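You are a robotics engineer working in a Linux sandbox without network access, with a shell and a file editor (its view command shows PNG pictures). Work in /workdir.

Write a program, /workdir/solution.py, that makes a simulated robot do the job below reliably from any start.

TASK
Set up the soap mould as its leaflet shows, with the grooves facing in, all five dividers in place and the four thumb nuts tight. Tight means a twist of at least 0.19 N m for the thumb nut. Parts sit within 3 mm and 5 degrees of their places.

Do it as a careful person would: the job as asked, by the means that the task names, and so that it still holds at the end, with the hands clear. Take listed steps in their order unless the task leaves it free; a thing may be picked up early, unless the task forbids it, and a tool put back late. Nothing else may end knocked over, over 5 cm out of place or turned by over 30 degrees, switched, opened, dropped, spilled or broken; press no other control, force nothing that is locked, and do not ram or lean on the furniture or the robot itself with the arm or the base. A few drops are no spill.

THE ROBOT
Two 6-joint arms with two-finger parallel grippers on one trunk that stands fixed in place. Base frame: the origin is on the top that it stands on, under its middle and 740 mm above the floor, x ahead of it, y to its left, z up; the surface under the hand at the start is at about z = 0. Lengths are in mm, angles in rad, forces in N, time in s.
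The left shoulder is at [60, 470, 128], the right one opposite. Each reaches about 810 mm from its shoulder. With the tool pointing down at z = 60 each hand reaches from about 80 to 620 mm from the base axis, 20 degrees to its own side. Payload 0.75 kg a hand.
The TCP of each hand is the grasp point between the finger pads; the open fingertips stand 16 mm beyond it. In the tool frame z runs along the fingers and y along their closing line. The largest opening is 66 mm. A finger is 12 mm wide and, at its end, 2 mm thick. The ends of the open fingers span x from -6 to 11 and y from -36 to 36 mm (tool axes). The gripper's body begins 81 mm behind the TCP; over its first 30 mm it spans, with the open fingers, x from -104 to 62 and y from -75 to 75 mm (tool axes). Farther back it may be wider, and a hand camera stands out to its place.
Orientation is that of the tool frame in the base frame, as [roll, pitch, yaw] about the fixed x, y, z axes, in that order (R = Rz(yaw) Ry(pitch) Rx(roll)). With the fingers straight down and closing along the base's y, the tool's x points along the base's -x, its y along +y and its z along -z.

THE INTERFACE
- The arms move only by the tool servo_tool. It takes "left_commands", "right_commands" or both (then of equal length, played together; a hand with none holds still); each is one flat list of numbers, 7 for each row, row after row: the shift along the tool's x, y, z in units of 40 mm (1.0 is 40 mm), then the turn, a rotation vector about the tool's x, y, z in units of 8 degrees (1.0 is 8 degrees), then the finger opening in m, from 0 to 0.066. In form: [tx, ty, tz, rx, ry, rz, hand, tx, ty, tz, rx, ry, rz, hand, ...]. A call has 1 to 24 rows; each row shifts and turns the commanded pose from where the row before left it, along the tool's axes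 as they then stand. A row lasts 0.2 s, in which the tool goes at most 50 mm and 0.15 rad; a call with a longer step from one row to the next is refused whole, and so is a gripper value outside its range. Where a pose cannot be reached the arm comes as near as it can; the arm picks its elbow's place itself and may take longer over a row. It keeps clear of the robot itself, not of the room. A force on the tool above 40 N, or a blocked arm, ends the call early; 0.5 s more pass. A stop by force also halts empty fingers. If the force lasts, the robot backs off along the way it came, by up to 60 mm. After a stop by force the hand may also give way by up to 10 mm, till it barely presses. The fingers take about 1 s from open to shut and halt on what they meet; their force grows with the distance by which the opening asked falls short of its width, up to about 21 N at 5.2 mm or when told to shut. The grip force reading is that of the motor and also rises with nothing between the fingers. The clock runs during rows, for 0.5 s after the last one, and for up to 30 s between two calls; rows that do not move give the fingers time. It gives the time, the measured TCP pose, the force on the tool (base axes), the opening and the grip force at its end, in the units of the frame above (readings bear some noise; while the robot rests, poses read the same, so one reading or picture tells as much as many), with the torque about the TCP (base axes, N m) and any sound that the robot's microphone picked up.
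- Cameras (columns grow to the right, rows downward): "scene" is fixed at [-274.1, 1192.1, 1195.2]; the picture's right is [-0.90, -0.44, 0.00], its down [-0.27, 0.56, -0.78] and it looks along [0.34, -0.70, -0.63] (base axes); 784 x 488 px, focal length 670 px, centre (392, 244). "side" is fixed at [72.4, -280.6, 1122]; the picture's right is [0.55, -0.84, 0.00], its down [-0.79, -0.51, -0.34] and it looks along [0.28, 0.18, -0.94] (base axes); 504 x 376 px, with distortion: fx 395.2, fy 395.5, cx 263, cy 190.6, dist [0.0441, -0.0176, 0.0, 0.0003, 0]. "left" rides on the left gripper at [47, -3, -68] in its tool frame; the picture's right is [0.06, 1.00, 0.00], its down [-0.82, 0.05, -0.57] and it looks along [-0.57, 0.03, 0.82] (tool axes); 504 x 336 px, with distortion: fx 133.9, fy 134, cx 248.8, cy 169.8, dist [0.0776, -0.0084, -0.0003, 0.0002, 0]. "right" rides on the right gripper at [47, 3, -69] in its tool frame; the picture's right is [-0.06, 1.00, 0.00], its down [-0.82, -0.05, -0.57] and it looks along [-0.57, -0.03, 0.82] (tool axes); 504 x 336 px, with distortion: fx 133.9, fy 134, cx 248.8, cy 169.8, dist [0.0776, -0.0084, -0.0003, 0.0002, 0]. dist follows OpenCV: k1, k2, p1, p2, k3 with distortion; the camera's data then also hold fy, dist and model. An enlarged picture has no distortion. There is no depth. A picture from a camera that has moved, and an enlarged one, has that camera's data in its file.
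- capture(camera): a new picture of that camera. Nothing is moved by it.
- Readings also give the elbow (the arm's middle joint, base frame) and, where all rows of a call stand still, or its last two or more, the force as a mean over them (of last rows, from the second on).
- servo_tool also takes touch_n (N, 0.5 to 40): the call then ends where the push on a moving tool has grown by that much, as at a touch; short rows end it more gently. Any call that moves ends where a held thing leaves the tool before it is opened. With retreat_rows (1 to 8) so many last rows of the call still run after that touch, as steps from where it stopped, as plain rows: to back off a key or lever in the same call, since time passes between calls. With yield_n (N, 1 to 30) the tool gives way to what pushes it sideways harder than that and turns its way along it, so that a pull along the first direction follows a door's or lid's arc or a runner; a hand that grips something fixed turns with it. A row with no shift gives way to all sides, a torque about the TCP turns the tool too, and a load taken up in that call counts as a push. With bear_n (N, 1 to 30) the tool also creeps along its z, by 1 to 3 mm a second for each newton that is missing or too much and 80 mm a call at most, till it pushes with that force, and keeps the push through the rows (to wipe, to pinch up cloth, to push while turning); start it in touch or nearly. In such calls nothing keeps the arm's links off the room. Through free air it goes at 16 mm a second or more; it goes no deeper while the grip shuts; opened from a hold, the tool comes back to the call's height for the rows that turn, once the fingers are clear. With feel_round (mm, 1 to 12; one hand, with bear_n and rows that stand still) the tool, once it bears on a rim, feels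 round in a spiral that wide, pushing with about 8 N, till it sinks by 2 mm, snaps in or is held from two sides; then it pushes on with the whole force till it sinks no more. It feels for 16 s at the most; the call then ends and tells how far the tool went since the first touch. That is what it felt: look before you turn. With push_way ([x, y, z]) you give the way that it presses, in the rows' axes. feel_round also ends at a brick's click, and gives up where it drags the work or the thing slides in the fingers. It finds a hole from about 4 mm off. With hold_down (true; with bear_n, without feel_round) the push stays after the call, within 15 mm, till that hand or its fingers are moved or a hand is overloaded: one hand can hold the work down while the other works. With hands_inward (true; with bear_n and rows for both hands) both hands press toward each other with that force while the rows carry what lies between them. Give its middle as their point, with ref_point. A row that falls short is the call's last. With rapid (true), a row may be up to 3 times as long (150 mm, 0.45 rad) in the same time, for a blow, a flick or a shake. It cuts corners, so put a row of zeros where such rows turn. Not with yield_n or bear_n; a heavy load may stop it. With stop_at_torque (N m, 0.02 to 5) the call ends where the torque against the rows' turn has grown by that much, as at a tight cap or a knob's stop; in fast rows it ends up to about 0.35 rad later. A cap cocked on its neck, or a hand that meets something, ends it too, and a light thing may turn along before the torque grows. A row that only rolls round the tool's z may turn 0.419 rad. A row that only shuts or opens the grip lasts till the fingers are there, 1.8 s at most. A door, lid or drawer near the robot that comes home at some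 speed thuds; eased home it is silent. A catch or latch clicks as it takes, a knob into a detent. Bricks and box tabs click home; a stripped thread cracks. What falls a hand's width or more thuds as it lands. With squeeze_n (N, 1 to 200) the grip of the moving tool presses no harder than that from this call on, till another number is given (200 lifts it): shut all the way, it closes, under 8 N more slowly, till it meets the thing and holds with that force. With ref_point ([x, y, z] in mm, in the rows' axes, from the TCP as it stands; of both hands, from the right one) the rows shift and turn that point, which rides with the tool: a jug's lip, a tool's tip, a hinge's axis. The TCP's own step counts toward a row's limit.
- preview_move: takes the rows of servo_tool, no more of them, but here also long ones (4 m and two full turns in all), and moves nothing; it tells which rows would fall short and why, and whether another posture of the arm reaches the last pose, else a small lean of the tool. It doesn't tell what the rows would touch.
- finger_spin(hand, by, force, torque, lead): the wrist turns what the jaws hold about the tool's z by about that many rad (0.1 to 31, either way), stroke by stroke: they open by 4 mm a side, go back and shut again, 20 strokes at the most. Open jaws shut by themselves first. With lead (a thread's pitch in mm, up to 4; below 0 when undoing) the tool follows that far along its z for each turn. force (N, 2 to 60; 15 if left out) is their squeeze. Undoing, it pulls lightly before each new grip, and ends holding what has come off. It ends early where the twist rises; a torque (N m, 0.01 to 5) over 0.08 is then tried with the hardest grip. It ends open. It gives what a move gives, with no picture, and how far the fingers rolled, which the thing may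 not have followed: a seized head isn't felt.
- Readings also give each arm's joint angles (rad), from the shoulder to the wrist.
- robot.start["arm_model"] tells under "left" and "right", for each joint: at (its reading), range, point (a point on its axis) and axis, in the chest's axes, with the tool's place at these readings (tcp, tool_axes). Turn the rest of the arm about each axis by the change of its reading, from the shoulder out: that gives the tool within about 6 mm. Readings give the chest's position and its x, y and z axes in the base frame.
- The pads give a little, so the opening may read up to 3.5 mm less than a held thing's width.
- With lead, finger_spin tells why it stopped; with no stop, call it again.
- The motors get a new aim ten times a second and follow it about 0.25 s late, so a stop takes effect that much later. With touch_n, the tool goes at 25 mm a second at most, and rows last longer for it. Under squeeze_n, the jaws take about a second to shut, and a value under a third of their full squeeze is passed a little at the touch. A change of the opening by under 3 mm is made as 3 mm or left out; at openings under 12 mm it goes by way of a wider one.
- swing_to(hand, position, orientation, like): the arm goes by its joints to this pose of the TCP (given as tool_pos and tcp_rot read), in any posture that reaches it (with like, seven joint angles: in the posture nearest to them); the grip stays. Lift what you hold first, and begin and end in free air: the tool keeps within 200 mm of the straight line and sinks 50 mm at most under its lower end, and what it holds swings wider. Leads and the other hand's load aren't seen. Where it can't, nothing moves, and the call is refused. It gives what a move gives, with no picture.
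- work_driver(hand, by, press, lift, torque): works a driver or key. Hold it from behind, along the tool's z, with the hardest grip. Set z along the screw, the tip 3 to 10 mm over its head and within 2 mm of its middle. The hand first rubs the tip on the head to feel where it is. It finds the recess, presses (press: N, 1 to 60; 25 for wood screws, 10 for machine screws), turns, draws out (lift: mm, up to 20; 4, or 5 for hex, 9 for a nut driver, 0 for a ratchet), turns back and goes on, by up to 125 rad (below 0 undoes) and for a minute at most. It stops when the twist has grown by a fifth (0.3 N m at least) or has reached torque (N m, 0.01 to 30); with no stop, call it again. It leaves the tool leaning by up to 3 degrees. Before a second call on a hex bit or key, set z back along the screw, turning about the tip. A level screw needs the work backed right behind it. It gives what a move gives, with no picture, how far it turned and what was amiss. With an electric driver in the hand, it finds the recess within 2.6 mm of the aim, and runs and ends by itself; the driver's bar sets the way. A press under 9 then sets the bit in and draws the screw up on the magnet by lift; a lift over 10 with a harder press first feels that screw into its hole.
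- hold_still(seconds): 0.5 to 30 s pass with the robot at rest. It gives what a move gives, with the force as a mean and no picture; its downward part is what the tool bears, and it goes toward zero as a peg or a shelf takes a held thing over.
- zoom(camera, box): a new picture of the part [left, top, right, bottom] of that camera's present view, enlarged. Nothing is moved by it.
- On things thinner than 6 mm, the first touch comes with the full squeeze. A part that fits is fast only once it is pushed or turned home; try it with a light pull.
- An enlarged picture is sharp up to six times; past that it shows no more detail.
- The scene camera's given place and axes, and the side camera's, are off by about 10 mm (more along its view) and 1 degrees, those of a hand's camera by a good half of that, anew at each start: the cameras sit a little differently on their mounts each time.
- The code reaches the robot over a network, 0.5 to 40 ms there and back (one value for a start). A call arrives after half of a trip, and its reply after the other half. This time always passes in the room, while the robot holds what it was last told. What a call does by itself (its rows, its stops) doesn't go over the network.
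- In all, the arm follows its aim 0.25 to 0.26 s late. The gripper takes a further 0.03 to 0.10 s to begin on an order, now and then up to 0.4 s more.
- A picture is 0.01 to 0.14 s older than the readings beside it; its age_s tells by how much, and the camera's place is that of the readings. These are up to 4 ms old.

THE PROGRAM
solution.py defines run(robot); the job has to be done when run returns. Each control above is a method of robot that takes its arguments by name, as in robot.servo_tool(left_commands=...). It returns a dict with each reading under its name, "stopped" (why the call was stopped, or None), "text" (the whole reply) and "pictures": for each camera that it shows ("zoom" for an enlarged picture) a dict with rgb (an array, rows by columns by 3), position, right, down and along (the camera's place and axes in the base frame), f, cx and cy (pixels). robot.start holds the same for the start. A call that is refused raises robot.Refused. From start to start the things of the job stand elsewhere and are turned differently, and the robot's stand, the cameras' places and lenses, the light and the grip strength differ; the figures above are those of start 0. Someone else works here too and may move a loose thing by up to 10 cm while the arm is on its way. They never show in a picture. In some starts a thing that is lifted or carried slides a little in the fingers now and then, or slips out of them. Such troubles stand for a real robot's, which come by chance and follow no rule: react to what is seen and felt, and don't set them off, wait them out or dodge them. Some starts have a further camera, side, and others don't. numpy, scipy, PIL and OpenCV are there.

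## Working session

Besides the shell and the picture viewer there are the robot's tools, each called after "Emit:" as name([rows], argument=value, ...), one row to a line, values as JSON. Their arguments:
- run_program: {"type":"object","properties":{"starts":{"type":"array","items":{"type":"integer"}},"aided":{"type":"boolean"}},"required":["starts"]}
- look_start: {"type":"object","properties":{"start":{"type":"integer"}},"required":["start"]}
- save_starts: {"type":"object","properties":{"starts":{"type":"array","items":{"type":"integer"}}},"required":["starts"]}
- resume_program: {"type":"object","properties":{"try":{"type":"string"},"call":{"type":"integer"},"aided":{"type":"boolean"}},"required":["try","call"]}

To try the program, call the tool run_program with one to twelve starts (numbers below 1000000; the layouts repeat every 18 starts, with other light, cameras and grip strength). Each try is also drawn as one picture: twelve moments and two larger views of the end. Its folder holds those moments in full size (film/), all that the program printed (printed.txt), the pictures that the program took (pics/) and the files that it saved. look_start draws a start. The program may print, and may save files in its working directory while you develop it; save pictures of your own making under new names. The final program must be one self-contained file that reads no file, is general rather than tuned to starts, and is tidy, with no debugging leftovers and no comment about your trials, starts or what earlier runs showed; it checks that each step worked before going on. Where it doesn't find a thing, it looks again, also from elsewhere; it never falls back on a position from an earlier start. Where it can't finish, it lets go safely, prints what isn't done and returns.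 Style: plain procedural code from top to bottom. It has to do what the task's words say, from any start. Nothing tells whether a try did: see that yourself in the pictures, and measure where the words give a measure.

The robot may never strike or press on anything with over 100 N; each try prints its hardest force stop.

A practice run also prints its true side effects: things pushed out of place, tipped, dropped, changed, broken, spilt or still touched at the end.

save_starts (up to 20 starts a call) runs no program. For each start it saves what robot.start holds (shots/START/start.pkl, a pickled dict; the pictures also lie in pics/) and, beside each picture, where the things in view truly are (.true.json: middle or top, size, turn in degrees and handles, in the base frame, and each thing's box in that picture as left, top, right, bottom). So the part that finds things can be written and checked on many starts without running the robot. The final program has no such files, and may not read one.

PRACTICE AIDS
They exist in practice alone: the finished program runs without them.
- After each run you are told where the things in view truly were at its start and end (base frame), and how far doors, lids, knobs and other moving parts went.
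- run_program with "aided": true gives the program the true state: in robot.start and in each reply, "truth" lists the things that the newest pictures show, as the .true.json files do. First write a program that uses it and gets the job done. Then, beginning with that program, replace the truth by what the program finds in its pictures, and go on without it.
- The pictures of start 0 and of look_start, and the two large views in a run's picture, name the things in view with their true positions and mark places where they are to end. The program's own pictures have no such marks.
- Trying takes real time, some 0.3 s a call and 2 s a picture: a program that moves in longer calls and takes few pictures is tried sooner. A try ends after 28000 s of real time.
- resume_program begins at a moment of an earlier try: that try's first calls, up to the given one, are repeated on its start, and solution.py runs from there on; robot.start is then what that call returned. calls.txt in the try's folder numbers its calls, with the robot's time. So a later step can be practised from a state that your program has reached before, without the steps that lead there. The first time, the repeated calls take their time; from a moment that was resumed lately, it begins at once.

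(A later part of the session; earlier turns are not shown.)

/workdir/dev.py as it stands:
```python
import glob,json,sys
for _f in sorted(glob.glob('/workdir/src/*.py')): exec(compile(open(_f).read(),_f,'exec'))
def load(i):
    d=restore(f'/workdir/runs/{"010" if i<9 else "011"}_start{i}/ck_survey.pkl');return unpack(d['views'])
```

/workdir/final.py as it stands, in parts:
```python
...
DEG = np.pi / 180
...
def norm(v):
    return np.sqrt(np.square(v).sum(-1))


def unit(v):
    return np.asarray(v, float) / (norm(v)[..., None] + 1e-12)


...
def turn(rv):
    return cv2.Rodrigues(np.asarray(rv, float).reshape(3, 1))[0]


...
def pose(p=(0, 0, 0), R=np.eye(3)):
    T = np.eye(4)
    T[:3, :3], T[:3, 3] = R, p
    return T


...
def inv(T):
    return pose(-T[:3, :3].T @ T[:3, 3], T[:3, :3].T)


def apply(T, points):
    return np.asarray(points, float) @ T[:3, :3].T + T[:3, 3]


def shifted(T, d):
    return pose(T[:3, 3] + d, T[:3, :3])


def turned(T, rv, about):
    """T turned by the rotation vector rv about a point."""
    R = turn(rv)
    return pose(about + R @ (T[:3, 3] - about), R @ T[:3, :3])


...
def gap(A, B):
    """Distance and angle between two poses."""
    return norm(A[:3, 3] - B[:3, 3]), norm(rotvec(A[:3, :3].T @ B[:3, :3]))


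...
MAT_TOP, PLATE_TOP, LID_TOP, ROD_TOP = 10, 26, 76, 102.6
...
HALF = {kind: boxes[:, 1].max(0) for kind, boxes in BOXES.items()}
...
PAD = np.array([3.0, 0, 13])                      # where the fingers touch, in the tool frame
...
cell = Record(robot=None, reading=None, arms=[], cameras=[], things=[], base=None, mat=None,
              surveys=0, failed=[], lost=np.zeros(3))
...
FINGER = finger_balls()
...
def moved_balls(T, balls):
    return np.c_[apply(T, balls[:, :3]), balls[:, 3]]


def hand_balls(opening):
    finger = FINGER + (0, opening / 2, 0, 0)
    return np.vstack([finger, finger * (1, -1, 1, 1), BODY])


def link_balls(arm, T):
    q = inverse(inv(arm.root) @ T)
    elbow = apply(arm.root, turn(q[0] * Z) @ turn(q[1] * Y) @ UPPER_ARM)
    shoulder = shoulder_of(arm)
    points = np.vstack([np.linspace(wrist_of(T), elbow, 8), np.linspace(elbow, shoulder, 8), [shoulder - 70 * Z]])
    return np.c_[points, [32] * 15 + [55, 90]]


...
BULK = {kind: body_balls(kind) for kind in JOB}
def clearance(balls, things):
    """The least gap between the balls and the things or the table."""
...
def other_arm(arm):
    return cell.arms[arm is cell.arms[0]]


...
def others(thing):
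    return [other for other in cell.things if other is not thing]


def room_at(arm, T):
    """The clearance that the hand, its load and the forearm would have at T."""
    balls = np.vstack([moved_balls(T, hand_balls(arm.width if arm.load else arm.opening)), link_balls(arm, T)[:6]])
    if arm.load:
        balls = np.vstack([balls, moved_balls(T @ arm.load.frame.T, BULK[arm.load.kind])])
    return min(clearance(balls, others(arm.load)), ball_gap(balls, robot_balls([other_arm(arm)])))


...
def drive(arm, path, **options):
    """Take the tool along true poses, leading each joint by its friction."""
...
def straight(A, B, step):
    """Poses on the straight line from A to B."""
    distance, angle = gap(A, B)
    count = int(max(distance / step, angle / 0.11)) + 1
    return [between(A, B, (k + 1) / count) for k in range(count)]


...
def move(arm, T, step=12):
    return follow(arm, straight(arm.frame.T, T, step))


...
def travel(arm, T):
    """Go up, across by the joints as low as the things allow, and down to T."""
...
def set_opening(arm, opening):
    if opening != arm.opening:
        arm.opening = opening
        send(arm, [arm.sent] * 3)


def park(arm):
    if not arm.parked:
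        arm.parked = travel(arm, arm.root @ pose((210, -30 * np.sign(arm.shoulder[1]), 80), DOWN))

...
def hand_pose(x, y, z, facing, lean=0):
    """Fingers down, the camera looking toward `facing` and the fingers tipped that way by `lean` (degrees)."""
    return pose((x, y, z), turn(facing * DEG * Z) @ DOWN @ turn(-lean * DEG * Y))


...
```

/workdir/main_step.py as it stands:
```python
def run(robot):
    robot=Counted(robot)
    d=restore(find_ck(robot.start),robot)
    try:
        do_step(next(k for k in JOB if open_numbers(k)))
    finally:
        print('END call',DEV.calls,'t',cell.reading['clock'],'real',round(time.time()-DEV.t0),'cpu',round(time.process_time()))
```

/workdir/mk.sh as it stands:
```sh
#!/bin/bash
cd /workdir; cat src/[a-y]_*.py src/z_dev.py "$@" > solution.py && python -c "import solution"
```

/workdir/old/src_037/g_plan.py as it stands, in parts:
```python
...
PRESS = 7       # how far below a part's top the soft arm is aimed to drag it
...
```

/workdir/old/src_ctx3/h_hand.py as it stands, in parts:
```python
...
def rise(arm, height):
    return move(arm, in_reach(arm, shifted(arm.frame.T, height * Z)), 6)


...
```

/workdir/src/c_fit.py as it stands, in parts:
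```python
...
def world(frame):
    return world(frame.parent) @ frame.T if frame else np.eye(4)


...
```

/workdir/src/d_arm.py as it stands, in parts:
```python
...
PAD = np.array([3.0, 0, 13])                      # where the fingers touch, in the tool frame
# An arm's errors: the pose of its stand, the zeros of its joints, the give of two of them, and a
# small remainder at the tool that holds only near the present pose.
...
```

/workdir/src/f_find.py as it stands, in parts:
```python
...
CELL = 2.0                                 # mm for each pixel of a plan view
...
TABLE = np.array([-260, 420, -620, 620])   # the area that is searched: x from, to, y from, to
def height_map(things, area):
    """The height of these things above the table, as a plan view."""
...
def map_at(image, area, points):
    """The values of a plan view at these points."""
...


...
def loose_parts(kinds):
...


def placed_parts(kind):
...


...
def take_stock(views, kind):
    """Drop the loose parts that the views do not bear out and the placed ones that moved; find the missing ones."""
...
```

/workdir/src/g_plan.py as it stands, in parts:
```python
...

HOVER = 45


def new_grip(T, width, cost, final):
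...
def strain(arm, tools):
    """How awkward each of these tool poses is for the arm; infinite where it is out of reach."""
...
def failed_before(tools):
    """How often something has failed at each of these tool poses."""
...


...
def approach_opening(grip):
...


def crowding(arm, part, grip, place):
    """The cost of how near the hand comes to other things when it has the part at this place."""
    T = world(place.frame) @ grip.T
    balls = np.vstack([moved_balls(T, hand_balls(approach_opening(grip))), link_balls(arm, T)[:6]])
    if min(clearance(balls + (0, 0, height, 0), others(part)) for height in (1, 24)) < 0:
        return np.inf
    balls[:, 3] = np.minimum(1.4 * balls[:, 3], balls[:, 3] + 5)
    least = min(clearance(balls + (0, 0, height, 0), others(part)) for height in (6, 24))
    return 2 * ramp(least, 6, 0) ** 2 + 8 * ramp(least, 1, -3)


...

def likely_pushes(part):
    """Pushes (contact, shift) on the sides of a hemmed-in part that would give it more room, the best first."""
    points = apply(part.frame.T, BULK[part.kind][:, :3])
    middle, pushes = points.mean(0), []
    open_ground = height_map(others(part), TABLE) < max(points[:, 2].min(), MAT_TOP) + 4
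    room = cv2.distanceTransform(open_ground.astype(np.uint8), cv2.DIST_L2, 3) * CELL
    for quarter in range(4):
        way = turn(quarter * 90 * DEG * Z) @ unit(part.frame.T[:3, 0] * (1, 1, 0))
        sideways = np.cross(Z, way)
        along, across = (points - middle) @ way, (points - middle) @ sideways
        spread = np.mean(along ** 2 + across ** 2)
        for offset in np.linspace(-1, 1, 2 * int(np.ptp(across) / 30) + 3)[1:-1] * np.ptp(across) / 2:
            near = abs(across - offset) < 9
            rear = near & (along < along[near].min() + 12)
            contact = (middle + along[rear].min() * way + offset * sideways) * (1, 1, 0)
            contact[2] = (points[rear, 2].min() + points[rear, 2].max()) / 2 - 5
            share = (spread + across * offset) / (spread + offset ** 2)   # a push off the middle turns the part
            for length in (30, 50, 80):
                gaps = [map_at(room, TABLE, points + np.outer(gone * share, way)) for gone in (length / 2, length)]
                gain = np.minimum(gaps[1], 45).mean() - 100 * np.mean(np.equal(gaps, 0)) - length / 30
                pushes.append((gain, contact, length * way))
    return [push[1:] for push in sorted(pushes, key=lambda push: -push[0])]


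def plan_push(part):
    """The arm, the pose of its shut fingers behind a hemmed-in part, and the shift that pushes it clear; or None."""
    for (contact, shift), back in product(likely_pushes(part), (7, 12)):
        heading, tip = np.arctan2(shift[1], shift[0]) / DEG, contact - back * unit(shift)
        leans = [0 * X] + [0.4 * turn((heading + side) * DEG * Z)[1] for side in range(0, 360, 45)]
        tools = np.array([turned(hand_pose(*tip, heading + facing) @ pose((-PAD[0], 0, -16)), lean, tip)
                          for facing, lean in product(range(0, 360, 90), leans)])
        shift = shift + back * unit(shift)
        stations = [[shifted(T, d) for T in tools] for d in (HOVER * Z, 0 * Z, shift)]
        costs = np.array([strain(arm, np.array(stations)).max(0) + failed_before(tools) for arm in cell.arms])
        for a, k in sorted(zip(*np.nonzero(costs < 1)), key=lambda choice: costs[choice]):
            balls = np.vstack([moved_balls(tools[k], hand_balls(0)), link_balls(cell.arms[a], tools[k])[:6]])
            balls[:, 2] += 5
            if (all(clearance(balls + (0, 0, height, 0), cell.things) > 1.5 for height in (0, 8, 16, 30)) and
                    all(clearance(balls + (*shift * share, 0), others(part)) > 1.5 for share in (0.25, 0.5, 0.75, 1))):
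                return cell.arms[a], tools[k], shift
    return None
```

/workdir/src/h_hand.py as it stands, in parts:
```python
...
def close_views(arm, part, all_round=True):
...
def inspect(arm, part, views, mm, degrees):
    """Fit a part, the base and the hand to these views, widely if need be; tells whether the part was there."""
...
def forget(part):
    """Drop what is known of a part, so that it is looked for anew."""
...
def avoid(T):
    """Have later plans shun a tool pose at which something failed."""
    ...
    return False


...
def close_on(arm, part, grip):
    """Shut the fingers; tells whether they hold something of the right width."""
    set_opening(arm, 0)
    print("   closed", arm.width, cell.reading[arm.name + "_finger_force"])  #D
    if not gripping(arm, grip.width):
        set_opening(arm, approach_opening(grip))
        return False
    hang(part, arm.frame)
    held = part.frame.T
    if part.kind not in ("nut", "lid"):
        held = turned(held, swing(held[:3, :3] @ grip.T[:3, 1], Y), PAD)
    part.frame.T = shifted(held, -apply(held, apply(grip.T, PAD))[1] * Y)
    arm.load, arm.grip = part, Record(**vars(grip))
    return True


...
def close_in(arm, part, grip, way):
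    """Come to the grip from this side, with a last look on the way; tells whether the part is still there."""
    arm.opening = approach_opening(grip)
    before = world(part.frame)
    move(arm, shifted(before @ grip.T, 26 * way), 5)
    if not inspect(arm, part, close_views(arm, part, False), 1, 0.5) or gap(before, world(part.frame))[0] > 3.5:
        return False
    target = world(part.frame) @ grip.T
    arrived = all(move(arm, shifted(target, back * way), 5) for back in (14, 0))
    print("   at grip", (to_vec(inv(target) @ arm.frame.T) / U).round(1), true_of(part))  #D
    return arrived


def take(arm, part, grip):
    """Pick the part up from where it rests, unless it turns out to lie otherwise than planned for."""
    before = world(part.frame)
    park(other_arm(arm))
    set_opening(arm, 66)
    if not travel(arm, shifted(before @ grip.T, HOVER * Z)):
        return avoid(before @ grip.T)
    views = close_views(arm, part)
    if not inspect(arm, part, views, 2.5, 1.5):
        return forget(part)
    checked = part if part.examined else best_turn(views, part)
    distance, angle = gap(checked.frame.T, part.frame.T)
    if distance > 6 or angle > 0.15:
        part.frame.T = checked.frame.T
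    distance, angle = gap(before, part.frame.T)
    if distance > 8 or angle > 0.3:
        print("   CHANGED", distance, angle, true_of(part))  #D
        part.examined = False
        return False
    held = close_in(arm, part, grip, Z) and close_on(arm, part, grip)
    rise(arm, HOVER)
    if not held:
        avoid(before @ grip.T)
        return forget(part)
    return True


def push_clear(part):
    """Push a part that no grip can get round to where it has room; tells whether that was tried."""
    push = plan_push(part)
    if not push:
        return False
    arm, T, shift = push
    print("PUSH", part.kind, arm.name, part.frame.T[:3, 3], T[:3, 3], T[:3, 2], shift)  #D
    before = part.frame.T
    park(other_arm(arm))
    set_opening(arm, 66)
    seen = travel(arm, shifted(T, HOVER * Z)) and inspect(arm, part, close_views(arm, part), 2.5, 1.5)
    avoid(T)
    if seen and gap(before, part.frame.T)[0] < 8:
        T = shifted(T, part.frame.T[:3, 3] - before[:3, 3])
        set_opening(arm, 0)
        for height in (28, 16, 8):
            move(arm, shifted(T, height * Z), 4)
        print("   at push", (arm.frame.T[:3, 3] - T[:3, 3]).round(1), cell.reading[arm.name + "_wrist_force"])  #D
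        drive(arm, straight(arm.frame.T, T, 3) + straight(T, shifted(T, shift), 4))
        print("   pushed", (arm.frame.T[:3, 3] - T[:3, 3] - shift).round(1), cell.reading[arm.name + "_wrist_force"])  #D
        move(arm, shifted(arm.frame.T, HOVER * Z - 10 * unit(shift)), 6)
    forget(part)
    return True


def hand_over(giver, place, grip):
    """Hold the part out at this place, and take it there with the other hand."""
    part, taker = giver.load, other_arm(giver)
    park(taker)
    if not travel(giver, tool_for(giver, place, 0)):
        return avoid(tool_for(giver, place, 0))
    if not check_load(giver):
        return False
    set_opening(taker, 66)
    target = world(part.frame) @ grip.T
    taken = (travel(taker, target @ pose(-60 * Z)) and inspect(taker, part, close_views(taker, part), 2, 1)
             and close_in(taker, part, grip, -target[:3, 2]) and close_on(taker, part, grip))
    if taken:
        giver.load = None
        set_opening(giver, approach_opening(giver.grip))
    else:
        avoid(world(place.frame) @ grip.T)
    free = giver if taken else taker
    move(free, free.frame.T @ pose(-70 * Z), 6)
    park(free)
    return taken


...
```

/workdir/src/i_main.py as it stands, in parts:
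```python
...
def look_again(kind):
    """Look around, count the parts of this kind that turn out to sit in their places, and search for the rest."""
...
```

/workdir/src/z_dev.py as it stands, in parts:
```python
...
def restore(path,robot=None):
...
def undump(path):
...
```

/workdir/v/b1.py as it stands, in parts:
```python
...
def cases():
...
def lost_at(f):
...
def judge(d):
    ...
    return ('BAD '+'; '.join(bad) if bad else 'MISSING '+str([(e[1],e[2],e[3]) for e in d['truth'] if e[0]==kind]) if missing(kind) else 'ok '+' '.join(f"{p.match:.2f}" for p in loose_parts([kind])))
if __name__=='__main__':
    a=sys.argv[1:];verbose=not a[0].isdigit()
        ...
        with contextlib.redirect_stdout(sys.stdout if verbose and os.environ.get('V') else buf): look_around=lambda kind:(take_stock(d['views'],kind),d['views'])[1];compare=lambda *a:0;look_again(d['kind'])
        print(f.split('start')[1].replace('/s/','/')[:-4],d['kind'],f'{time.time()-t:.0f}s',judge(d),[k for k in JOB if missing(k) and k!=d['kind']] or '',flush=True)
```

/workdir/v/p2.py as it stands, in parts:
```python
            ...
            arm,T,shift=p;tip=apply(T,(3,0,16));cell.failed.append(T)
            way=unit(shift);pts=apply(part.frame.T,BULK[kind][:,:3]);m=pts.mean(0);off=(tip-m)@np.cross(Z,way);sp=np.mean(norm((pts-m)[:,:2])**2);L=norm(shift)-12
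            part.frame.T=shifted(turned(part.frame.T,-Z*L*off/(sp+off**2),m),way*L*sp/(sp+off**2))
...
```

View /workdir/runs/039_start1009/film.png

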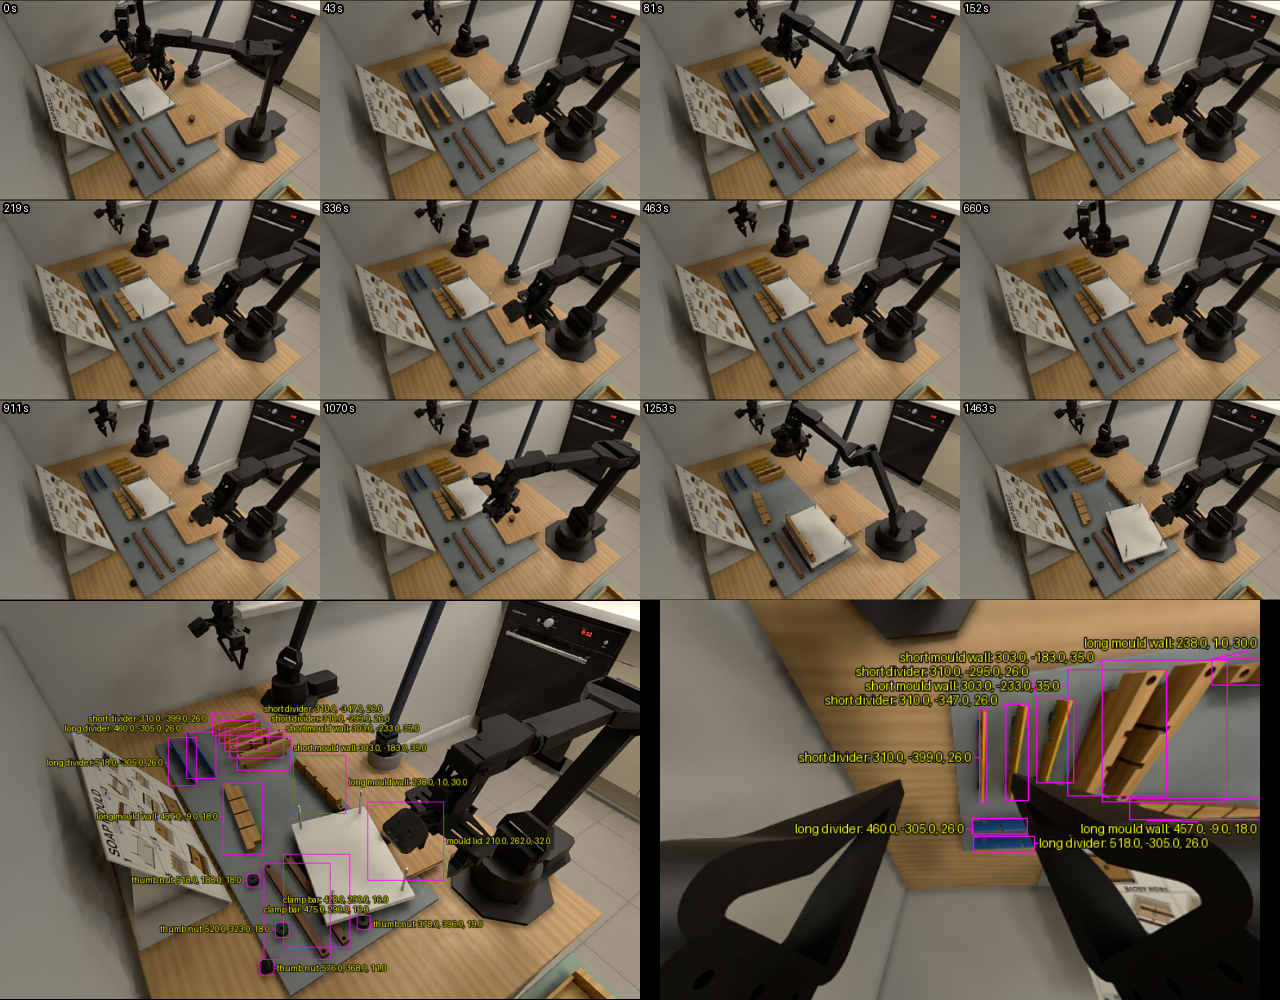

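```bash
cd /workdir && sed -n '/ 105.62 114.64/,/LOST/p' runs/039_start1009/log.txt | cut -c1-250; cat > /tmp/a.py <<'E'
exec(open('dev.py').read())
d=restore('runs/039_start1009/ck_822.pkl');part=loose_parts(['long wall'])[0]
arm,T,shift=plan_push(part);print(T,shift,world(cell.base.frame)[:3,3])
rod=apply(world(cell.base.frame),(75,114,103))
for h in (45,28,24,16,8,0):
    P=shifted(T,h*Z);b=moved_balls(P,hand_balls(0))
    print(h,apply(inv(P),rod).round(1),[(t.kind,round(clearance(b,[t]),1)) for t in cell.things if clearance(b,[t])<12])
print(FINGER[-8:])
E
python /tmp/a.py; ls runs/039_start1009/o | tail -30 | tr '\n' ' '
```

```text
[[  0.01  -0.96  -0.27 105.62]
 [ -0.96   0.07  -0.28 114.64]
 [  0.29   0.26  -0.92  26.58]
 [  0.     0.     0.     1.  ]] [41.98 -1.41  0.  ] [ 0.09 -0.15  0.02]
45 [  9.6  37.7 -20.6] []
28 [ 14.6  42.  -36.3] []
24 [ 15.8  43.1 -39.9] [('base', np.float64(11.0))]
16 [ 18.1  45.1 -47.3] [('base', np.float64(5.2)), ('long wall', np.float64(11.7)), ('long wall', np.float64(9.8))]
8 [ 20.5  47.2 -54.7] [('base', np.float64(3.6)), ('mat', np.float64(9.8)), ('long wall', np.float64(10.7)), ('long wall', np.float64(4.9))]
0 [ 22.8  49.2 -62. ] [('base', np.float64(2.1)), ('mat', np.float64(1.8)), ('leaflet', np.float64(11.0)), ('lid', np.float64(11.0)), ('long divider', np.float64(11.0)), ('long divider', np.float64(11.0)), ('short divider', np.float64(11.0)), ('short divider', np.float64(11.0)), ('short divider', np.float64(11.0)), ('bar', np.float64(11.0)), ('bar', np.float64(11.0)), ('short wall', np.float64(11.0)), ('long wall', np.float64(9.8)), ('short wall', np.float64(11.0)), ('nut', np.float64(11.0)), ('nut', np.float64(11.0)), ('nut', np.float64(11.0)), ('nut', np.float64(11.0)), ('long wall', np.float64(-0.1))]
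[[-15.44  16.86 -45.    11.98]
 [ -5.35  16.86 -45.    11.98]
 [  4.73  16.86 -45.    11.98]
 [ 14.82  16.86 -45.    11.98]
 [-15.68  17.12 -56.    12.16]
 [ -5.47  17.12 -56.    12.16]
 [  4.73  17.12 -56.    12.16]
 [ 14.94  17.12 -56.    12.16]]
156.jpg 157.jpg 158.jpg 159.jpg 160.jpg 161.jpg 162.jpg 163.jpg 164.jpg 165.jpg 166.jpg 167.jpg 168.jpg 169.jpg 170.jpg 171.jpg 172.jpg 173.jpg 174.jpg 175.jpg 176.jpg 177.jpg 178.jpg 179.jpg 180.jpg 181.jpg 182.jpg 183.jpg 184.jpg 185.jpg 
```

```bash
cd /workdir && grep -A12 "PUSH long wall left \[129.77" runs/039_start1009/log.txt | cut -c1-250; python - <<'E'
def sub(f,a,b):
    s=open(f).read();assert a in s,(f,a);open(f,'w').write(s.replace(a,b,1))
s=open('src/g_plan.py').read()
s=s[:s.index('def likely_pushes')]
s+='''def likely_pushes(part):
    """Fingertip strokes (start, shift, on top) that would give a hemmed-in part more room, the best first.

    A stroke pushes the part from behind or, less surely, drags it by pressing on its top.
    """
    P, points, pushes = part.frame.T, apply(part.frame.T, BULK[part.kind][:, :3]), []
    open_ground = height_map(others(part), TABLE) < max(points[:, 2].min(), MAT_TOP) + 4
    room = cv2.distanceTransform(open_ground.astype(np.uint8), cv2.DIST_L2, 3) * CELL

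    def worth(shifts):
        gaps = [map_at(room, TABLE, points + share * shifts) for share in (0.5, 1)]
        return np.minimum(gaps[1], 45).mean() - 100 * np.mean(np.equal(gaps, 0))
    top = P[:3, 3] + (HALF[part.kind] / (abs(P[2, :3]) + 1e-6)).min() * Z
    for quarter, length in product(range(4), (30, 50, 80)):
        way = turn(quarter * 90 * DEG * Z) @ unit(P[:3, 0] * (1, 1, 0))
        sideways = np.cross(Z, way)
        along, across = (points - P[:3, 3]) @ way, (points - P[:3, 3]) @ sideways
        spread = np.mean(along ** 2 + across ** 2)
        pushes.append((0.4 * (worth(length * way) - worth(0)), top - PRESS * Z, length * way, True))
        for offset in np.linspace(-1, 1, 2 * int(np.ptp(across) / 30) + 3)[1:-1] * np.ptp(across) / 2:
            near = abs(across - offset) < 9
            rear = near & (along < along[near].min() + 12)
            contact = P[:3, 3] + along[rear].min() * way + offset * sideways
            contact[2] = (points[rear, 2].min() + points[rear, 2].max()) / 2 - 5
            share = (spread + across * offset) / (spread + offset ** 2)   # a push off the middle turns the part
            gain = worth(length * np.outer(share, way)) - worth(0)
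            pushes += [(gain, contact - back * way, (length + back) * way, False) for back in (7, 12)]
    pushes = [(gain - norm(push[1]) / 40, *push) for gain, *push in pushes]
    return [push for gain, *push in sorted(pushes, key=lambda push: -push[0]) if gain > 0]


def plan_push(part):
    """The arm, the pose of its shut fingers at a hemmed-in part, and the shift that moves that part clear; or None."""
    for tip, shift, on_top in likely_pushes(part):
        heading = np.arctan2(shift[1], shift[0]) / DEG
        leans = [0 * X] + [0.4 * turn((heading + side) * DEG * Z)[1] for side in range(0, 360, 45)]
        tools = np.array([turned(hand_pose(*tip, heading + facing) @ pose((-PAD[0], 0, -16)), lean, tip)
                          for facing, lean in product(range(0, 360, 90), leans)])
        stations = [[shifted(T, d) for T in tools] for d in (HOVER * Z, 0 * Z, shift)]
        costs = np.array([strain(arm, np.array(stations)).max(0) + failed_before(tools) for arm in cell.arms])
        for a, k in sorted(zip(*np.nonzero(costs < 1)), key=lambda choice: costs[choice]):
            balls = np.vstack([moved_balls(tools[k], hand_balls(0)), link_balls(cell.arms[a], tools[k])[:6]])
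            balls = balls + (0, 0, PRESS, 0)
            steps = [height * Z for height in (8, 16, 30)] + [share * shift for share in np.linspace(0, 1, 5)]
            if ((on_top or clearance(balls, [part]) > 2) and
                    all(clearance(padded(balls) + (*step, 0), others(part)) > 1 for step in steps)):
                return cell.arms[a], tools[k], shift
    return None
'''
s=s.replace("HOVER = 45\n","HOVER = 45\nPRESS = 7       # how far below a part's top the soft arm is aimed to drag it\n")
s=s.replace('''def crowding(arm''','''def padded(balls):
    return np.c_[balls[:, :3], np.minimum(1.4 * balls[:, 3], balls[:, 3] + 5)]


def crowding(arm''')
s=s.replace('''    balls[:, 3] = np.minimum(1.4 * balls[:, 3], balls[:, 3] + 5)
    least = min(clearance(balls + (0, 0, height, 0), others(part)) for height in (6, 24))''','''    least = min(clearance(padded(balls) + (0, 0, height, 0), others(part)) for height in (6, 24))''')
open('src/g_plan.py','w').write(s)
sub('src/h_hand.py','''def take(arm, part, grip):
    """Pick the part up from where it rests, unless it turns out to lie otherwise than planned for."""
    before = world(part.frame)
    park(other_arm(arm))
    set_opening(arm, 66)
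    if not travel(arm, shifted(before @ grip.T, HOVER * Z)):
''','''def hover_over(arm, T):
    """Bring the hand above T, wide open to clear its camera's view and high enough for that; tells if it got there."""
    park(other_arm(arm))
    set_opening(arm, 66)
    height = next((height for height in range(HOVER, 125, 10) if room_at(arm, shifted(T, height * Z)) > 8), 125)
    print("   HIGH HOVER", height) if height > HOVER else 0  #D
    return travel(arm, shifted(T, height * Z))


def take(arm, part, grip):
    """Pick the part up from where it rests, unless it turns out to lie otherwise than planned for."""
    before = world(part.frame)
    if not hover_over(arm, before @ grip.T):
''')
sub('src/h_hand.py','''    arm.opening = approach_opening(grip)
    before = world(part.frame)
''','''    set_opening(arm, approach_opening(grip))
    before = world(part.frame)
''')
s=open('src/h_hand.py').read()
a,b=s.index('    before = part.frame.T\n    park(other_arm(arm))'),s.index('def hand_over')
s=s[:a]+'''    before = part.frame.T
    seen = hover_over(arm, T) and inspect(arm, part, close_views(arm, part), 2.5, 1.5)
    avoid(T)
    if seen and gap(before, part.frame.T)[0] < 8:
        T, above = shifted(T, part.frame.T[:3, 3] - before[:3, 3]), arm.frame.T[2, 3]
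        set_opening(arm, 0)
        if all(move(arm, shifted(T, height * Z), 4) for height in (28, 16, 9)) and gap(arm.frame.T, T)[0] < 14:
            print("   at push", (arm.frame.T[:3, 3] - T[:3, 3]).round(1), cell.reading[arm.name + "_wrist_force"])  #D
            drive(arm, straight(arm.frame.T, T, 3) + straight(T, shifted(T, shift), 4))
            print("   pushed", (arm.frame.T[:3, 3] - T[:3, 3] - shift).round(1), cell.reading[arm.name + "_wrist_force"])  #D
        rise(arm, above - arm.frame.T[2, 3])
    forget(part)
    return True


'''+s[b:]
open('src/h_hand.py','w').write(s)
E
sed -i 's/way=unit(shift);pts/top=tip[2]>part.frame.T[2,3]-30 and norm((tip-part.frame.T[:3,3])[:2])<1;way=unit(shift);pts/; s/L=norm(shift)-12/L=norm(shift)-12/; s/'"'"'off'"'"',round(off)/'"'"'TOP'"'"'*int(top),'"'"'off'"'"',round(off)/' v/p2.py
(timeout 570 python v/p2.py 0 > /tmp/p0.txt 2>&1 &) ; timeout 570 python v/p2.py 1 > /tmp/p1.txt 2>&1; sleep 3; cat /tmp/p0.txt /tmp/p1.txt
```

```text
PUSH long wall left [129.77  -2.24  17.75] [105.62 114.64  26.58] [-0.27 -0.28 -0.92] [41.98 -1.41  0.  ]
      travel [-3.8 -5.8 -4. ] 1.22 
[152 c828] inspect long wall:0.55/430 mat:0.47/234 base:0.30/548 left d[ 0.4 -0.3  0.8  0.1 -0.1  0.1] part d[-0.4 -0.3  0.2 -0.1 -0.1 -0. ]
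      move [-11.8 -10.2  10.1] 1.99 
      move [ -6.5 -10.5  20.5] 2.28 MISSED
   STOPPED stopped in row 7 (left hand): the force on the tool passed its limit at 40 N (the readings are from after the stop); the commanded pose is now the measured one [1.0, 0.5, -0.2] [ 97.92 102.67  51.03]
      move [ -7.5 -12.4  16.8] 2.26 MISSED
   at push [ -7.5 -12.4  24.8] [1.0, 0.5, -0.2]
   pushed [-24.  -17.2  22.8] [-28.1, 16.4, 18.9]
      move [ -2.4   2.1 -12.4] 1.9 
   LOST long wall
Looking for a long wall again.
   STOPPED stopped in row 24 (left hand): the held thing left the tool; the commanded pose is now the measured one [2.2, 0.5, 2.6] [ 27.5  393.33 249.93]
== runs/037_start1009/ck_204.pkl long wall [117.  -3.  18.] [-0. -1.  0.] 90
    right tip [117.5  -2.9  18.7] z [-0.    0.39 -0.92] y [-0.   -0.92 -0.39] shift [50. -0.  0.] TOP off 0 1s then 8.2
== runs/037_start1009/ck_1413.pkl short divider [  21. -155.   11.] [1.   0.08 0.  ] 91
    right tip [  99.2 -141.3    6.8] z [ 0.03  0.39 -0.92] y [1.   0.07 0.06] shift [-87.  -7.   0.]  off -8 2s then 8.5
== runs/037_start1015/ck_423.pkl short wall [ -10. -178.   34.] [-1.  0.  0.] 1
    right tip [  80.  -178.3   39.3] z [-0.28  0.28 -0.92] y [ 0.96  0.04 -0.28] shift [-87.   0.   0.]  off 0 1s then 0.5
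== runs/037_start80/ck_914.pkl short wall [  31. -261.   24.] [1. 0. 0.] 77
    right tip [  31.2 -261.1   25.3] z [ 0.  0. -1.] y [-1. -0.  0.] shift [-0. 50.  0.] TOP off 0 2s then 11.2
== runs/037_start82/ck_249.pkl long wall [120.   5.  18.] [-0.  1. -0.] 89
    right tip [120.4   4.6  19.1] z [ 0.28  0.27 -0.92] y [-0.04  0.96  0.27] shift [50.  0.  0.] TOP off 0 1s then 8.2
== runs/037_start99991/ck_879.pkl long divider [110. -75.  20.] [0.03 1.   0.  ] 123
    right tip [  87.2 -129.5   23.7] z [-0.01  0.39 -0.92] y [0.03 0.92 0.39] shift [57. -2.  0.]  off -56 2s then inf
    right tip [107.5 -41.   23.8] z [-0.19  0.34 -0.92] y [ 0.96  0.28 -0.1 ] shift [36. 10.  0.]  off 42 0s then inf
    right tip [134.4 -59.4  23.8] z [ 0.31  0.24 -0.92] y [-0.15  0.97  0.2 ] shift [37.  4.  0.]  off 14 0s then inf
== runs/034_start83/ck_623.pkl long wall [128.  -7.  17.] [-0.05 -1.   -0.  ] 89
    left tip [127.9  -6.9  18. ] z [ 0.29 -0.26 -0.92] y [ 0.09  0.97 -0.24] shift [50. -3.  0.] TOP off 0 1s then 8.3
== runs/034_start1009/ck_603.pkl long wall [117.  -3.  18.] [-0. -1.  0.] 90
    right tip [117.   -3.   18.6] z [-0.    0.39 -0.92] y [ 1. -0. -0.] shift [50. -0.  0.] TOP off 0 1s then 8.2
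== runs/034_start1015/ck_853.pkl short wall [ -22. -149.   28.] [ 1. -0. -0.] 62
    right tip [ -91.4 -115.8   32.9] z [ 0.39  0.   -0.92] y [0. 1. 0.] shift [ -0. -87.   0.]  off -69 2s then inf
    right tip [ -17.4 -135.    35. ] z [ 0.23  0.31 -0.92] y [0.75 0.54 0.37] shift [ 34. -45.   0.]  off 28 0s then inf
    right tip [  55.6 -153.8   32.6] z [ 0.  0. -1.] y [0.94 0.33 0.  ] shift [ 12. -35.   0.]  off 69 0s then inf
== runs/037_start1009/ck_979.pkl long divider [118. -65.  12.] [0. 1. 0.] 89
    right tip [118.3 -64.6   7.2] z [ 0.  0. -1.] y [-0. -1.  0.] shift [50. -0.  0.] TOP off 0 2s then 8.3
== runs/037_start1009/ck_2230.pkl bar [109.  66.  14.] [-0.01  1.    0.  ] 2
    left tip [108.6  66.   13.1] z [-0.28 -0.27 -0.92] y [ 0.05 -0.96  0.27] shift [30.  0.  0.] TOP off 0 2s then inf
    left tip [106.4  66.    8.9] z [-0.28 -0.27 -0.92] y [-0.96  0.03  0.28] shift [42.  0.  0.]  off 0 0s then 0.3
== runs/037_start1015/ck_1521.pkl short divider [  29. -158.   12.] [1. 0. 0.] 91
    right tip [ -50.1 -150.3    6.6] z [-0.28  0.28 -0.92] y [-0.96 -0.04  0.27] shift [87.  0.  0.]  off 8 1s then 8.9
== runs/037_start80/ck_2147.pkl short divider [ -4. -89.  64.] [ 1.   -0.   -0.09] 89
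    right tip [-83.1 -88.3  65.2] z [ 0.  0. -1.] y [0. 1. 0.] shift [87. -0.  0.]  off 0 4s then 9.2
== runs/037_start83/ck_223.pkl long wall [133. -11.  17.] [ 0.07 -1.   -0.  ] 89
    left tip [133.4 -11.3  17.9] z [ 0.25 -0.3  -0.92] y [-0.03  0.95 -0.31] shift [30.  2.  0.] TOP off 0 2s then 8.4
== runs/034_start80/ck_1086.pkl short wall [  32. -263.   23.] [1.   0.   0.01] 77
    right tip [  87.2 -296.1   24.5] z [ 0.  0. -1.] y [ 0. -1.  0.] shift [-0. 57.  0.]  off -55 2s then 11.2
== runs/034_start1003/ck_2197.pkl bar [115.  22.  17.] [-0.01  1.   -0.  ] 1
    left tip [114.9  22.4  15.6] z [-0.01 -0.39 -0.92] y [-0.02  0.92 -0.39] shift [50.  1.  0.] TOP off 0 2s then 0.5
== runs/034_start1014/ck_2401.pkl bar [ 73. 147.  16.] [1.   0.   0.01] 1
    left tip [100.4 126.5  11.3] z [-0.28 -0.28 -0.92] y [ 0.96 -0.04 -0.28] shift [-0. 92.  0.]  off -27 0s then 0.2
== runs/034_start99991/ck_1069.pkl long divider [117. -64.  12.] [0.01 1.   0.  ] 91
    right tip [116.7 -64.    7.1] z [ 0.  0. -1.] y [ 1.   -0.01  0.  ] shift [50. -0.  0.] TOP off 0 2s then 8.3
```

```bash
cd /workdir && python - <<'E'
def sub(f,a,b):
    s=open(f).read();assert a in s,(f,a);open(f,'w').write(s.replace(a,b,1))
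sub('src/g_plan.py','''    pushes = [(gain - norm(push[1]) / 40, *push) for gain, *push in pushes]
    return [push for gain, *push in sorted(pushes, key=lambda push: -push[0]) if gain > 0]
''','''    pushes = [((gain - norm(shift) / 40) / 4 ** sum(norm(apply(T, TIP) - start) < 12 for T in cell.failed),
               start, shift, on_top) for gain, start, shift, on_top in pushes]
    return [push for gain, *push in sorted(pushes, key=lambda push: -push[0]) if gain > 0]
''')
sub('src/g_plan.py','''pose((-PAD[0], 0, -16))''','''pose(-TIP)''')
sub('src/g_plan.py','''    A stroke pushes the part from behind or, less surely, drags it by pressing on its top.
''','''    A stroke pushes the part from behind or, less surely, drags it by pressing on its top. Those that
    were tried before count for less.
''')
sub('src/d_arm.py','''# An arm's errors''','''TIP = np.array([3.0, 0, 16])                      # where they end
# An arm's errors''')
E
./mk.sh main_step.py
```

```text
(no output)
```

Emit:
resume_program(try="037_start83", call=223, aided=true)

```text
start 83: the program ran to its end; ended at 541 s after 212 calls; force stops 0; side effects: none; picture: runs/040_start83/film.png
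truly, at the start (base frame, mm): long mould wall middle [460.0, 45.0, 30.0], turned -90.0 degrees; short mould wall middle [303.0, -133.0, 35.0], turned -180.0 degrees; long divider middle [460.0, -255.0, 26.0], turned -90.0 degrees; clamp bar middle [425.0, 340.0, 16.0], turned -90.0 degrees; long mould wall middle [518.0, 45.0, 30.0], turned 90.0 degrees; short mould wall middle [351.0, -188.0, 35.0], turned 6.0 degrees; long divider middle [518.0, -255.0, 26.0], turned -90.0 degrees; clamp bar middle [475.0, 340.0, 16.0], turned -90.0 degrees; short divider middle [310.0, -245.0, 26.0], turned 0.0 degrees; short divider middle [310.0, -297.0, 26.0], turned 0.0 degrees; short divider middle [310.0, -349.0, 26.0], turned 0.0 degrees; mould lid middle [276.0, 371.0, 32.0], turned -18.0 degrees; thumb nut middle [576.0, 323.0, 10.0], turned 179.0 degrees; thumb nut middle [530.0, 370.0, 18.0], turned -90.0 degrees; thumb nut middle [551.0, 460.0, 18.0], turned -151.0 degrees; thumb nut middle [530.0, 250.0, 18.0], turned -90.0 degrees
truly, at the end (base frame, mm): long mould wall middle [238.0, 46.0, 47.0], turned -90.0 degrees; short mould wall middle [303.0, -133.0, 35.0], turned -180.0 degrees; long divider middle [460.0, -255.0, 26.0], turned -90.0 degrees; clamp bar middle [425.0, 340.0, 16.0], turned -90.0 degrees; long mould wall middle [389.0, 44.0, 47.0], turned 90.0 degrees; short mould wall middle [351.0, -188.0, 35.0], turned 6.0 degrees; long divider middle [518.0, -255.0, 26.0], turned -90.0 degrees; clamp bar middle [475.0, 340.0, 16.0], turned -90.0 degrees; short divider middle [310.0, -245.0, 26.0], turned 0.0 degrees; short divider middle [310.0, -297.0, 26.0], turned 0.0 degrees; short divider middle [310.0, -349.0, 26.0], turned 0.0 degrees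; mould lid middle [276.0, 371.0, 32.0], turned -18.0 degrees; thumb nut middle [576.0, 323.0, 10.0], turned 179.0 degrees; thumb nut middle [530.0, 370.0, 18.0], turned -90.0 degrees; thumb nut middle [551.0, 460.0, 18.0], turned -151.0 degrees; thumb nut middle [530.0, 250.0, 18.0], turned -90.0 degrees
```

```bash
cd /workdir; grep -E "PUSH|push|STOPPED|LOST|PLAN|CARRY|left [0-9]|CHANGED|closed|find|gone|END|HOVER|MISSED" runs/040_start83/log.txt | cut -c1-200
```

```text
PUSH long wall left [133.35 -11.28  16.9 ] [132.19  -6.23  33.33] [ 0.25 -0.3  -0.92] [29.92  2.23  0.  ]
   at push [-0.7 -0.8  9.3] [0.3, -2.4, 3.9]
   pushed [ -6.  -10.3   9. ] [-10.7, 5.6, 6.4]
   LOST long wall
  find long wall [133. -11.  18.] 0.55 0.52 436
PUSH long wall right [133.42 -11.22  17.66] [ 111.55 -102.3    25.96] [-0.25  0.3  -0.92] [41.88  3.13  0.  ]
   HIGH HOVER 85
   at push [-0.8  0.1  9.8] [-5.7, -5.5, 1.3]
   pushed [-6.8  4.7  2.9] [-16.9, -11.7, 3.9]
   LOST long wall
  find long wall [149.  -3.  17.] 0.6 0.6 672
PLAN long wall [148.73  -3.06  17.28] 9.0 r[x27 l90]>air(-40,-46,150 y0 t45) l[x-14 l0]>goal(-74,-1,47 y-90 t0)
   closed 39.7 24.8
CARRY long wall 8.1 r[x27 l90]>air(-40,-46,150 y0 t45) l[x-14 l0]>goal(-74,-1,47 y-90 t0)
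   closed 15.4 24.8
CARRY long wall 0.1 l[x-14 l0]>goal(-75,-1,47 y-90 t0)
   left 0.7 -0.7 truth [-75.   1.  47.] y-90 t0 est-truth [-0.4 -0.7 -1. ] y-90.1 t0.8
END call 435 t 541.1 real 273 cpu 34
```

Emit:
resume_program(try="037_start1009", call=204, aided=true)

```text
start 1009: the program ran to its end; ended at 471 s after 132 calls; force stops 0; side effects: none; picture: runs/041_start1009/film.png
truly, at the start (base frame, mm): long mould wall middle [460.0, -5.0, 30.0], turned -90.0 degrees; short mould wall middle [303.0, -183.0, 35.0], turned -180.0 degrees; long divider middle [460.0, -305.0, 26.0], turned -90.0 degrees; clamp bar middle [425.0, 290.0, 16.0], turned -90.0 degrees; long mould wall middle [518.0, -5.0, 30.0], turned 90.0 degrees; short mould wall middle [303.0, -233.0, 35.0], turned 0.0 degrees; long divider middle [518.0, -305.0, 26.0], turned -90.0 degrees; clamp bar middle [475.0, 290.0, 16.0], turned -90.0 degrees; short divider middle [310.0, -295.0, 26.0], turned 0.0 degrees; short divider middle [310.0, -347.0, 26.0], turned 0.0 degrees; short divider middle [310.0, -399.0, 26.0], turned 0.0 degrees; mould lid middle [218.0, 261.0, 32.0], turned 81.0 degrees; thumb nut middle [379.0, 396.0, 18.0], turned -141.0 degrees; thumb nut middle [575.0, 368.0, 11.0], turned -16.0 degrees; thumb nut middle [520.0, 323.0, 18.0], turned 71.0 degrees; thumb nut middle [518.0, 188.0, 18.0], turned -109.0 degrees
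truly, at the end (base frame, mm): long mould wall middle [239.0, -4.0, 47.0], turned -90.0 degrees; short mould wall middle [303.0, -183.0, 35.0], turned -180.0 degrees; long divider middle [460.0, -305.0, 26.0], turned -90.0 degrees; clamp bar middle [425.0, 290.0, 16.0], turned -90.0 degrees; long mould wall middle [388.0, -5.0, 47.0], turned 90.0 degrees; short mould wall middle [303.0, -233.0, 35.0], turned 0.0 degrees; long divider middle [518.0, -305.0, 26.0], turned -90.0 degrees; clamp bar middle [475.0, 290.0, 16.0], turned -90.0 degrees; short divider middle [310.0, -295.0, 26.0], turned 0.0 degrees; short divider middle [310.0, -347.0, 26.0], turned 0.0 degrees; short divider middle [310.0, -399.0, 26.0], turned 0.0 degrees; mould lid middle [218.0, 261.0, 32.0], turned 81.0 degrees; thumb nut middle [379.0, 396.0, 18.0], turned -141.0 degrees; thumb nut middle [575.0, 368.0, 11.0], turned -16.0 degrees; thumb nut middle [520.0, 323.0, 18.0], turned 71.0 degrees; thumb nut middle [518.0, 188.0, 18.0], turned -109.0 degrees
```

```bash
cd /workdir; grep -E "PUSH|push|STOPPED|LOST|left [0-9]|CHANGED|END|HOVER|MISSED" runs/041_start1009/log.txt | cut -c1-200; cat v/f1.py | head -30; cat > v/b2.py <<'E'
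import sys
sys.argv=[sys.argv[0]]+sys.argv[1:]
exec(open('v/b1.py').read().split("if __name__")[0])
C=[f for f in cases() if '039' not in f and pickle.load(open(f,'rb'))['kind']=='lid'][int(sys.argv[1])::2]
for f in C:
    cell.lost=lost_at(f);d=undump(f);t=time.time();buf=io.StringIO()
    with contextlib.redirect_stdout(buf): look_around=lambda kind:(take_stock(d['views'],kind),d['views'])[1];compare=lambda *a:0;look_again(d['kind'])
    print(f[5:].replace('/s/','/')[:-4],d['kind'],f'{time.time()-t:.0f}s',judge(d),'PLACED' if placed_parts('lid') else '',[e[1:] for e in d['truth'] if e[0]=='lid'],flush=True)
E
(python v/b2.py 0 > /tmp/b0.txt 2>&1 &) ; (python v/b2.py 1 > /tmp/b1.txt 2>&1 &); sleep 560; cat /tmp/b0.txt /tmp/b1.txt
```

```text
PUSH long wall right [117.47  -2.88  17.65] [114.48  -9.11  33.39] [-0.    0.39 -0.92] [50.  -0.1  0. ]
   at push [-0.4  0.4  9.6] [0.6, 1.4, 4.1]
   pushed [-8.4  6.7  4.1] [-15.5, -12.2, 4.8]
   LOST long wall
   left 0.9 0.3 truth [-74.   1.  47.] y-90 t0 est-truth [-1.1 -0.6 -0.2] y-90.0 t0.1
END call 336 t 470.5 real 202 cpu 20
exec(open('/workdir/dev.py').read())
cv2.setNumThreads(1)
noside='n' in sys.argv;verbose='v' in sys.argv
_print=print
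def report(i):
    out=[]
    for k,T,t in truth(i):
        c=[p for p in cell.things if p.kind==k]
        p=min(c,key=lambda p:norm(p.frame.T[:3,3]-T[:3,3])) if c else None
        if p is None or norm(p.frame.T[:3,3]-T[:3,3])>15: out.append(f'MISSED {k} {T[:3,3]} t{t}');continue
        F=p.frame.T;dy=(np.degrees(np.arctan2(F[1,0],F[0,0])-np.arctan2(T[1,0],T[0,0]))+180)%360-180
        if 'wall' not in k or t>45: dy=(dy+90)%180-90
        if k=='nut': dy=0
        d=norm(F[:3,3]-T[:3,3]);dt=tilt(F)/DEG-t
        if d>3.5 or abs(dy)>3 or abs(dt)>(12 if k=='nut' else 4): out.append(f'BAD {k} {T[:3,3]} t{t}: d{d:.1f} yaw{dy:.0f} tilt{dt:.0f} m{p.match:.2f}')
    return out
for i in [int(a) for a in sys.argv[1:] if a.isdigit()]:
    V=load(i)
    if noside: V=V[:3]+V[6:]
    t0=time.process_time()
    if not verbose: print=lambda *a:None
    find_parts(V);print=_print
    print('==',i,f'{time.process_time()-t0:.0f}s',' '.join(f"{k[:1]+k.split()[-1][:1]}:{min([p.match for p in cell.things if p.kind==k]+[9]):.2f}" for k in JOB),*report(i),flush=True)
034_start1003/1425 lid 20s ok 0.51  [(array([ 15.,  40., 104.]), 89.0, 13)]
Traceback (most recent call last):
  File "/workdir/v/b2.py", line 7, in <module>
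    with contextlib.redirect_stdout(buf): look_around=lambda kind:(take_stock(d['views'],kind),d['views'])[1];compare=lambda *a:0;look_again(d['kind'])
                                                                                                                                  ~~~~~~~~~~^^^^^^^^^^^
  File "/workdir/src/i_main.py", line 50, in look_again
    if not part.place and sits_in(part, place):
                          ~~~~~~~^^^^^^^^^^^^^
  File "/workdir/src/h_hand.py", line 298, in sits_in
    print("   left", round(sideways, 1), round(upward, 1), true_of(part)) if sideways < 20 else 0  #D
                                                           ~~~~~~~^^^^^^
  File "/workdir/src/z_dev.py", line 83, in true_of
    c=[e for e in true_things() if e[0]==part.kind]
                  ~~~~~~~~~~~^^
  File "/workdir/src/z_dev.py", line 80, in true_things
    y0=[0,0,0,0,-100,-100,0,-50,0,-100,0,50,0,0,0,0,-100,-100][start_no()%18]-5-100*(start_no()%18==0)
                                                               ~~~~~~~~^^
  File "/workdir/src/z_dev.py", line 78, in start_no
    def start_no(): return int(os.getcwd().split('_start')[1].split('_')[0])
                               ~~~~~~~~~~~~~~~~~~~~~~~~~~~^^^
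IndexError: list index out of range
034_start1003/1497 lid 101s ok 0.46  [(array([  2.,   9., 100.]), 88.0, 10)]
034_start1014/1530 lid 7s ok 0.41  [(array([-96., 291.,  32.]), 59.0, 0)]
Traceback (most recent call last):
  File "/workdir/v/b2.py", line 7, in <module>
    with contextlib.redirect_stdout(buf): look_around=lambda kind:(take_stock(d['views'],kind),d['views'])[1];compare=lambda *a:0;look_again(d['kind'])
                                                                                                                                  ~~~~~~~~~~^^^^^^^^^^^
  File "/workdir/src/i_main.py", line 50, in look_again
    if not part.place and sits_in(part, place):
                          ~~~~~~~^^^^^^^^^^^^^
  File "/workdir/src/h_hand.py", line 298, in sits_in
    print("   left", round(sideways, 1), round(upward, 1), true_of(part)) if sideways < 20 else 0  #D
                                                           ~~~~~~~^^^^^^
  File "/workdir/src/z_dev.py", line 83, in true_of
    c=[e for e in true_things() if e[0]==part.kind]
                  ~~~~~~~~~~~^^
  File "/workdir/src/z_dev.py", line 80, in true_things
    y0=[0,0,0,0,-100,-100,0,-50,0,-100,0,50,0,0,0,0,-100,-100][start_no()%18]-5-100*(start_no()%18==0)
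                                                               ~~~~~~~~^^
  File "/workdir/src/z_dev.py", line 78, in start_no
    def start_no(): return int(os.getcwd().split('_start')[1].split('_')[0])
                               ~~~~~~~~~~~~~~~~~~~~~~~~~~~^^^
IndexError: list index out of range
```

```bash
cd /workdir && sed -i 's/^C=\[f for f in cases/true_of=lambda p:""\nC=[f for f in cases/' v/b2.py && (python v/b2.py 0 > /tmp/b0.txt 2>&1; python v/f1.py n 0 1 2 3 4 5 6 7 8 > /tmp/f0.txt 2>&1) & cd /workdir; sleep 1; (python v/b2.py 1 > /tmp/b1.txt 2>&1; python v/f1.py n 9 10 11 12 13 14 15 16 17 > /tmp/f1.txt 2>&1); wait; cat /tmp/b0.txt /tmp/b1.txt /tmp/f0.txt /tmp/f1.txt
```

```text
Still running in the background as job /tmp/bash_jobs.1000/4a4a1788be29 (pid 6465).
```

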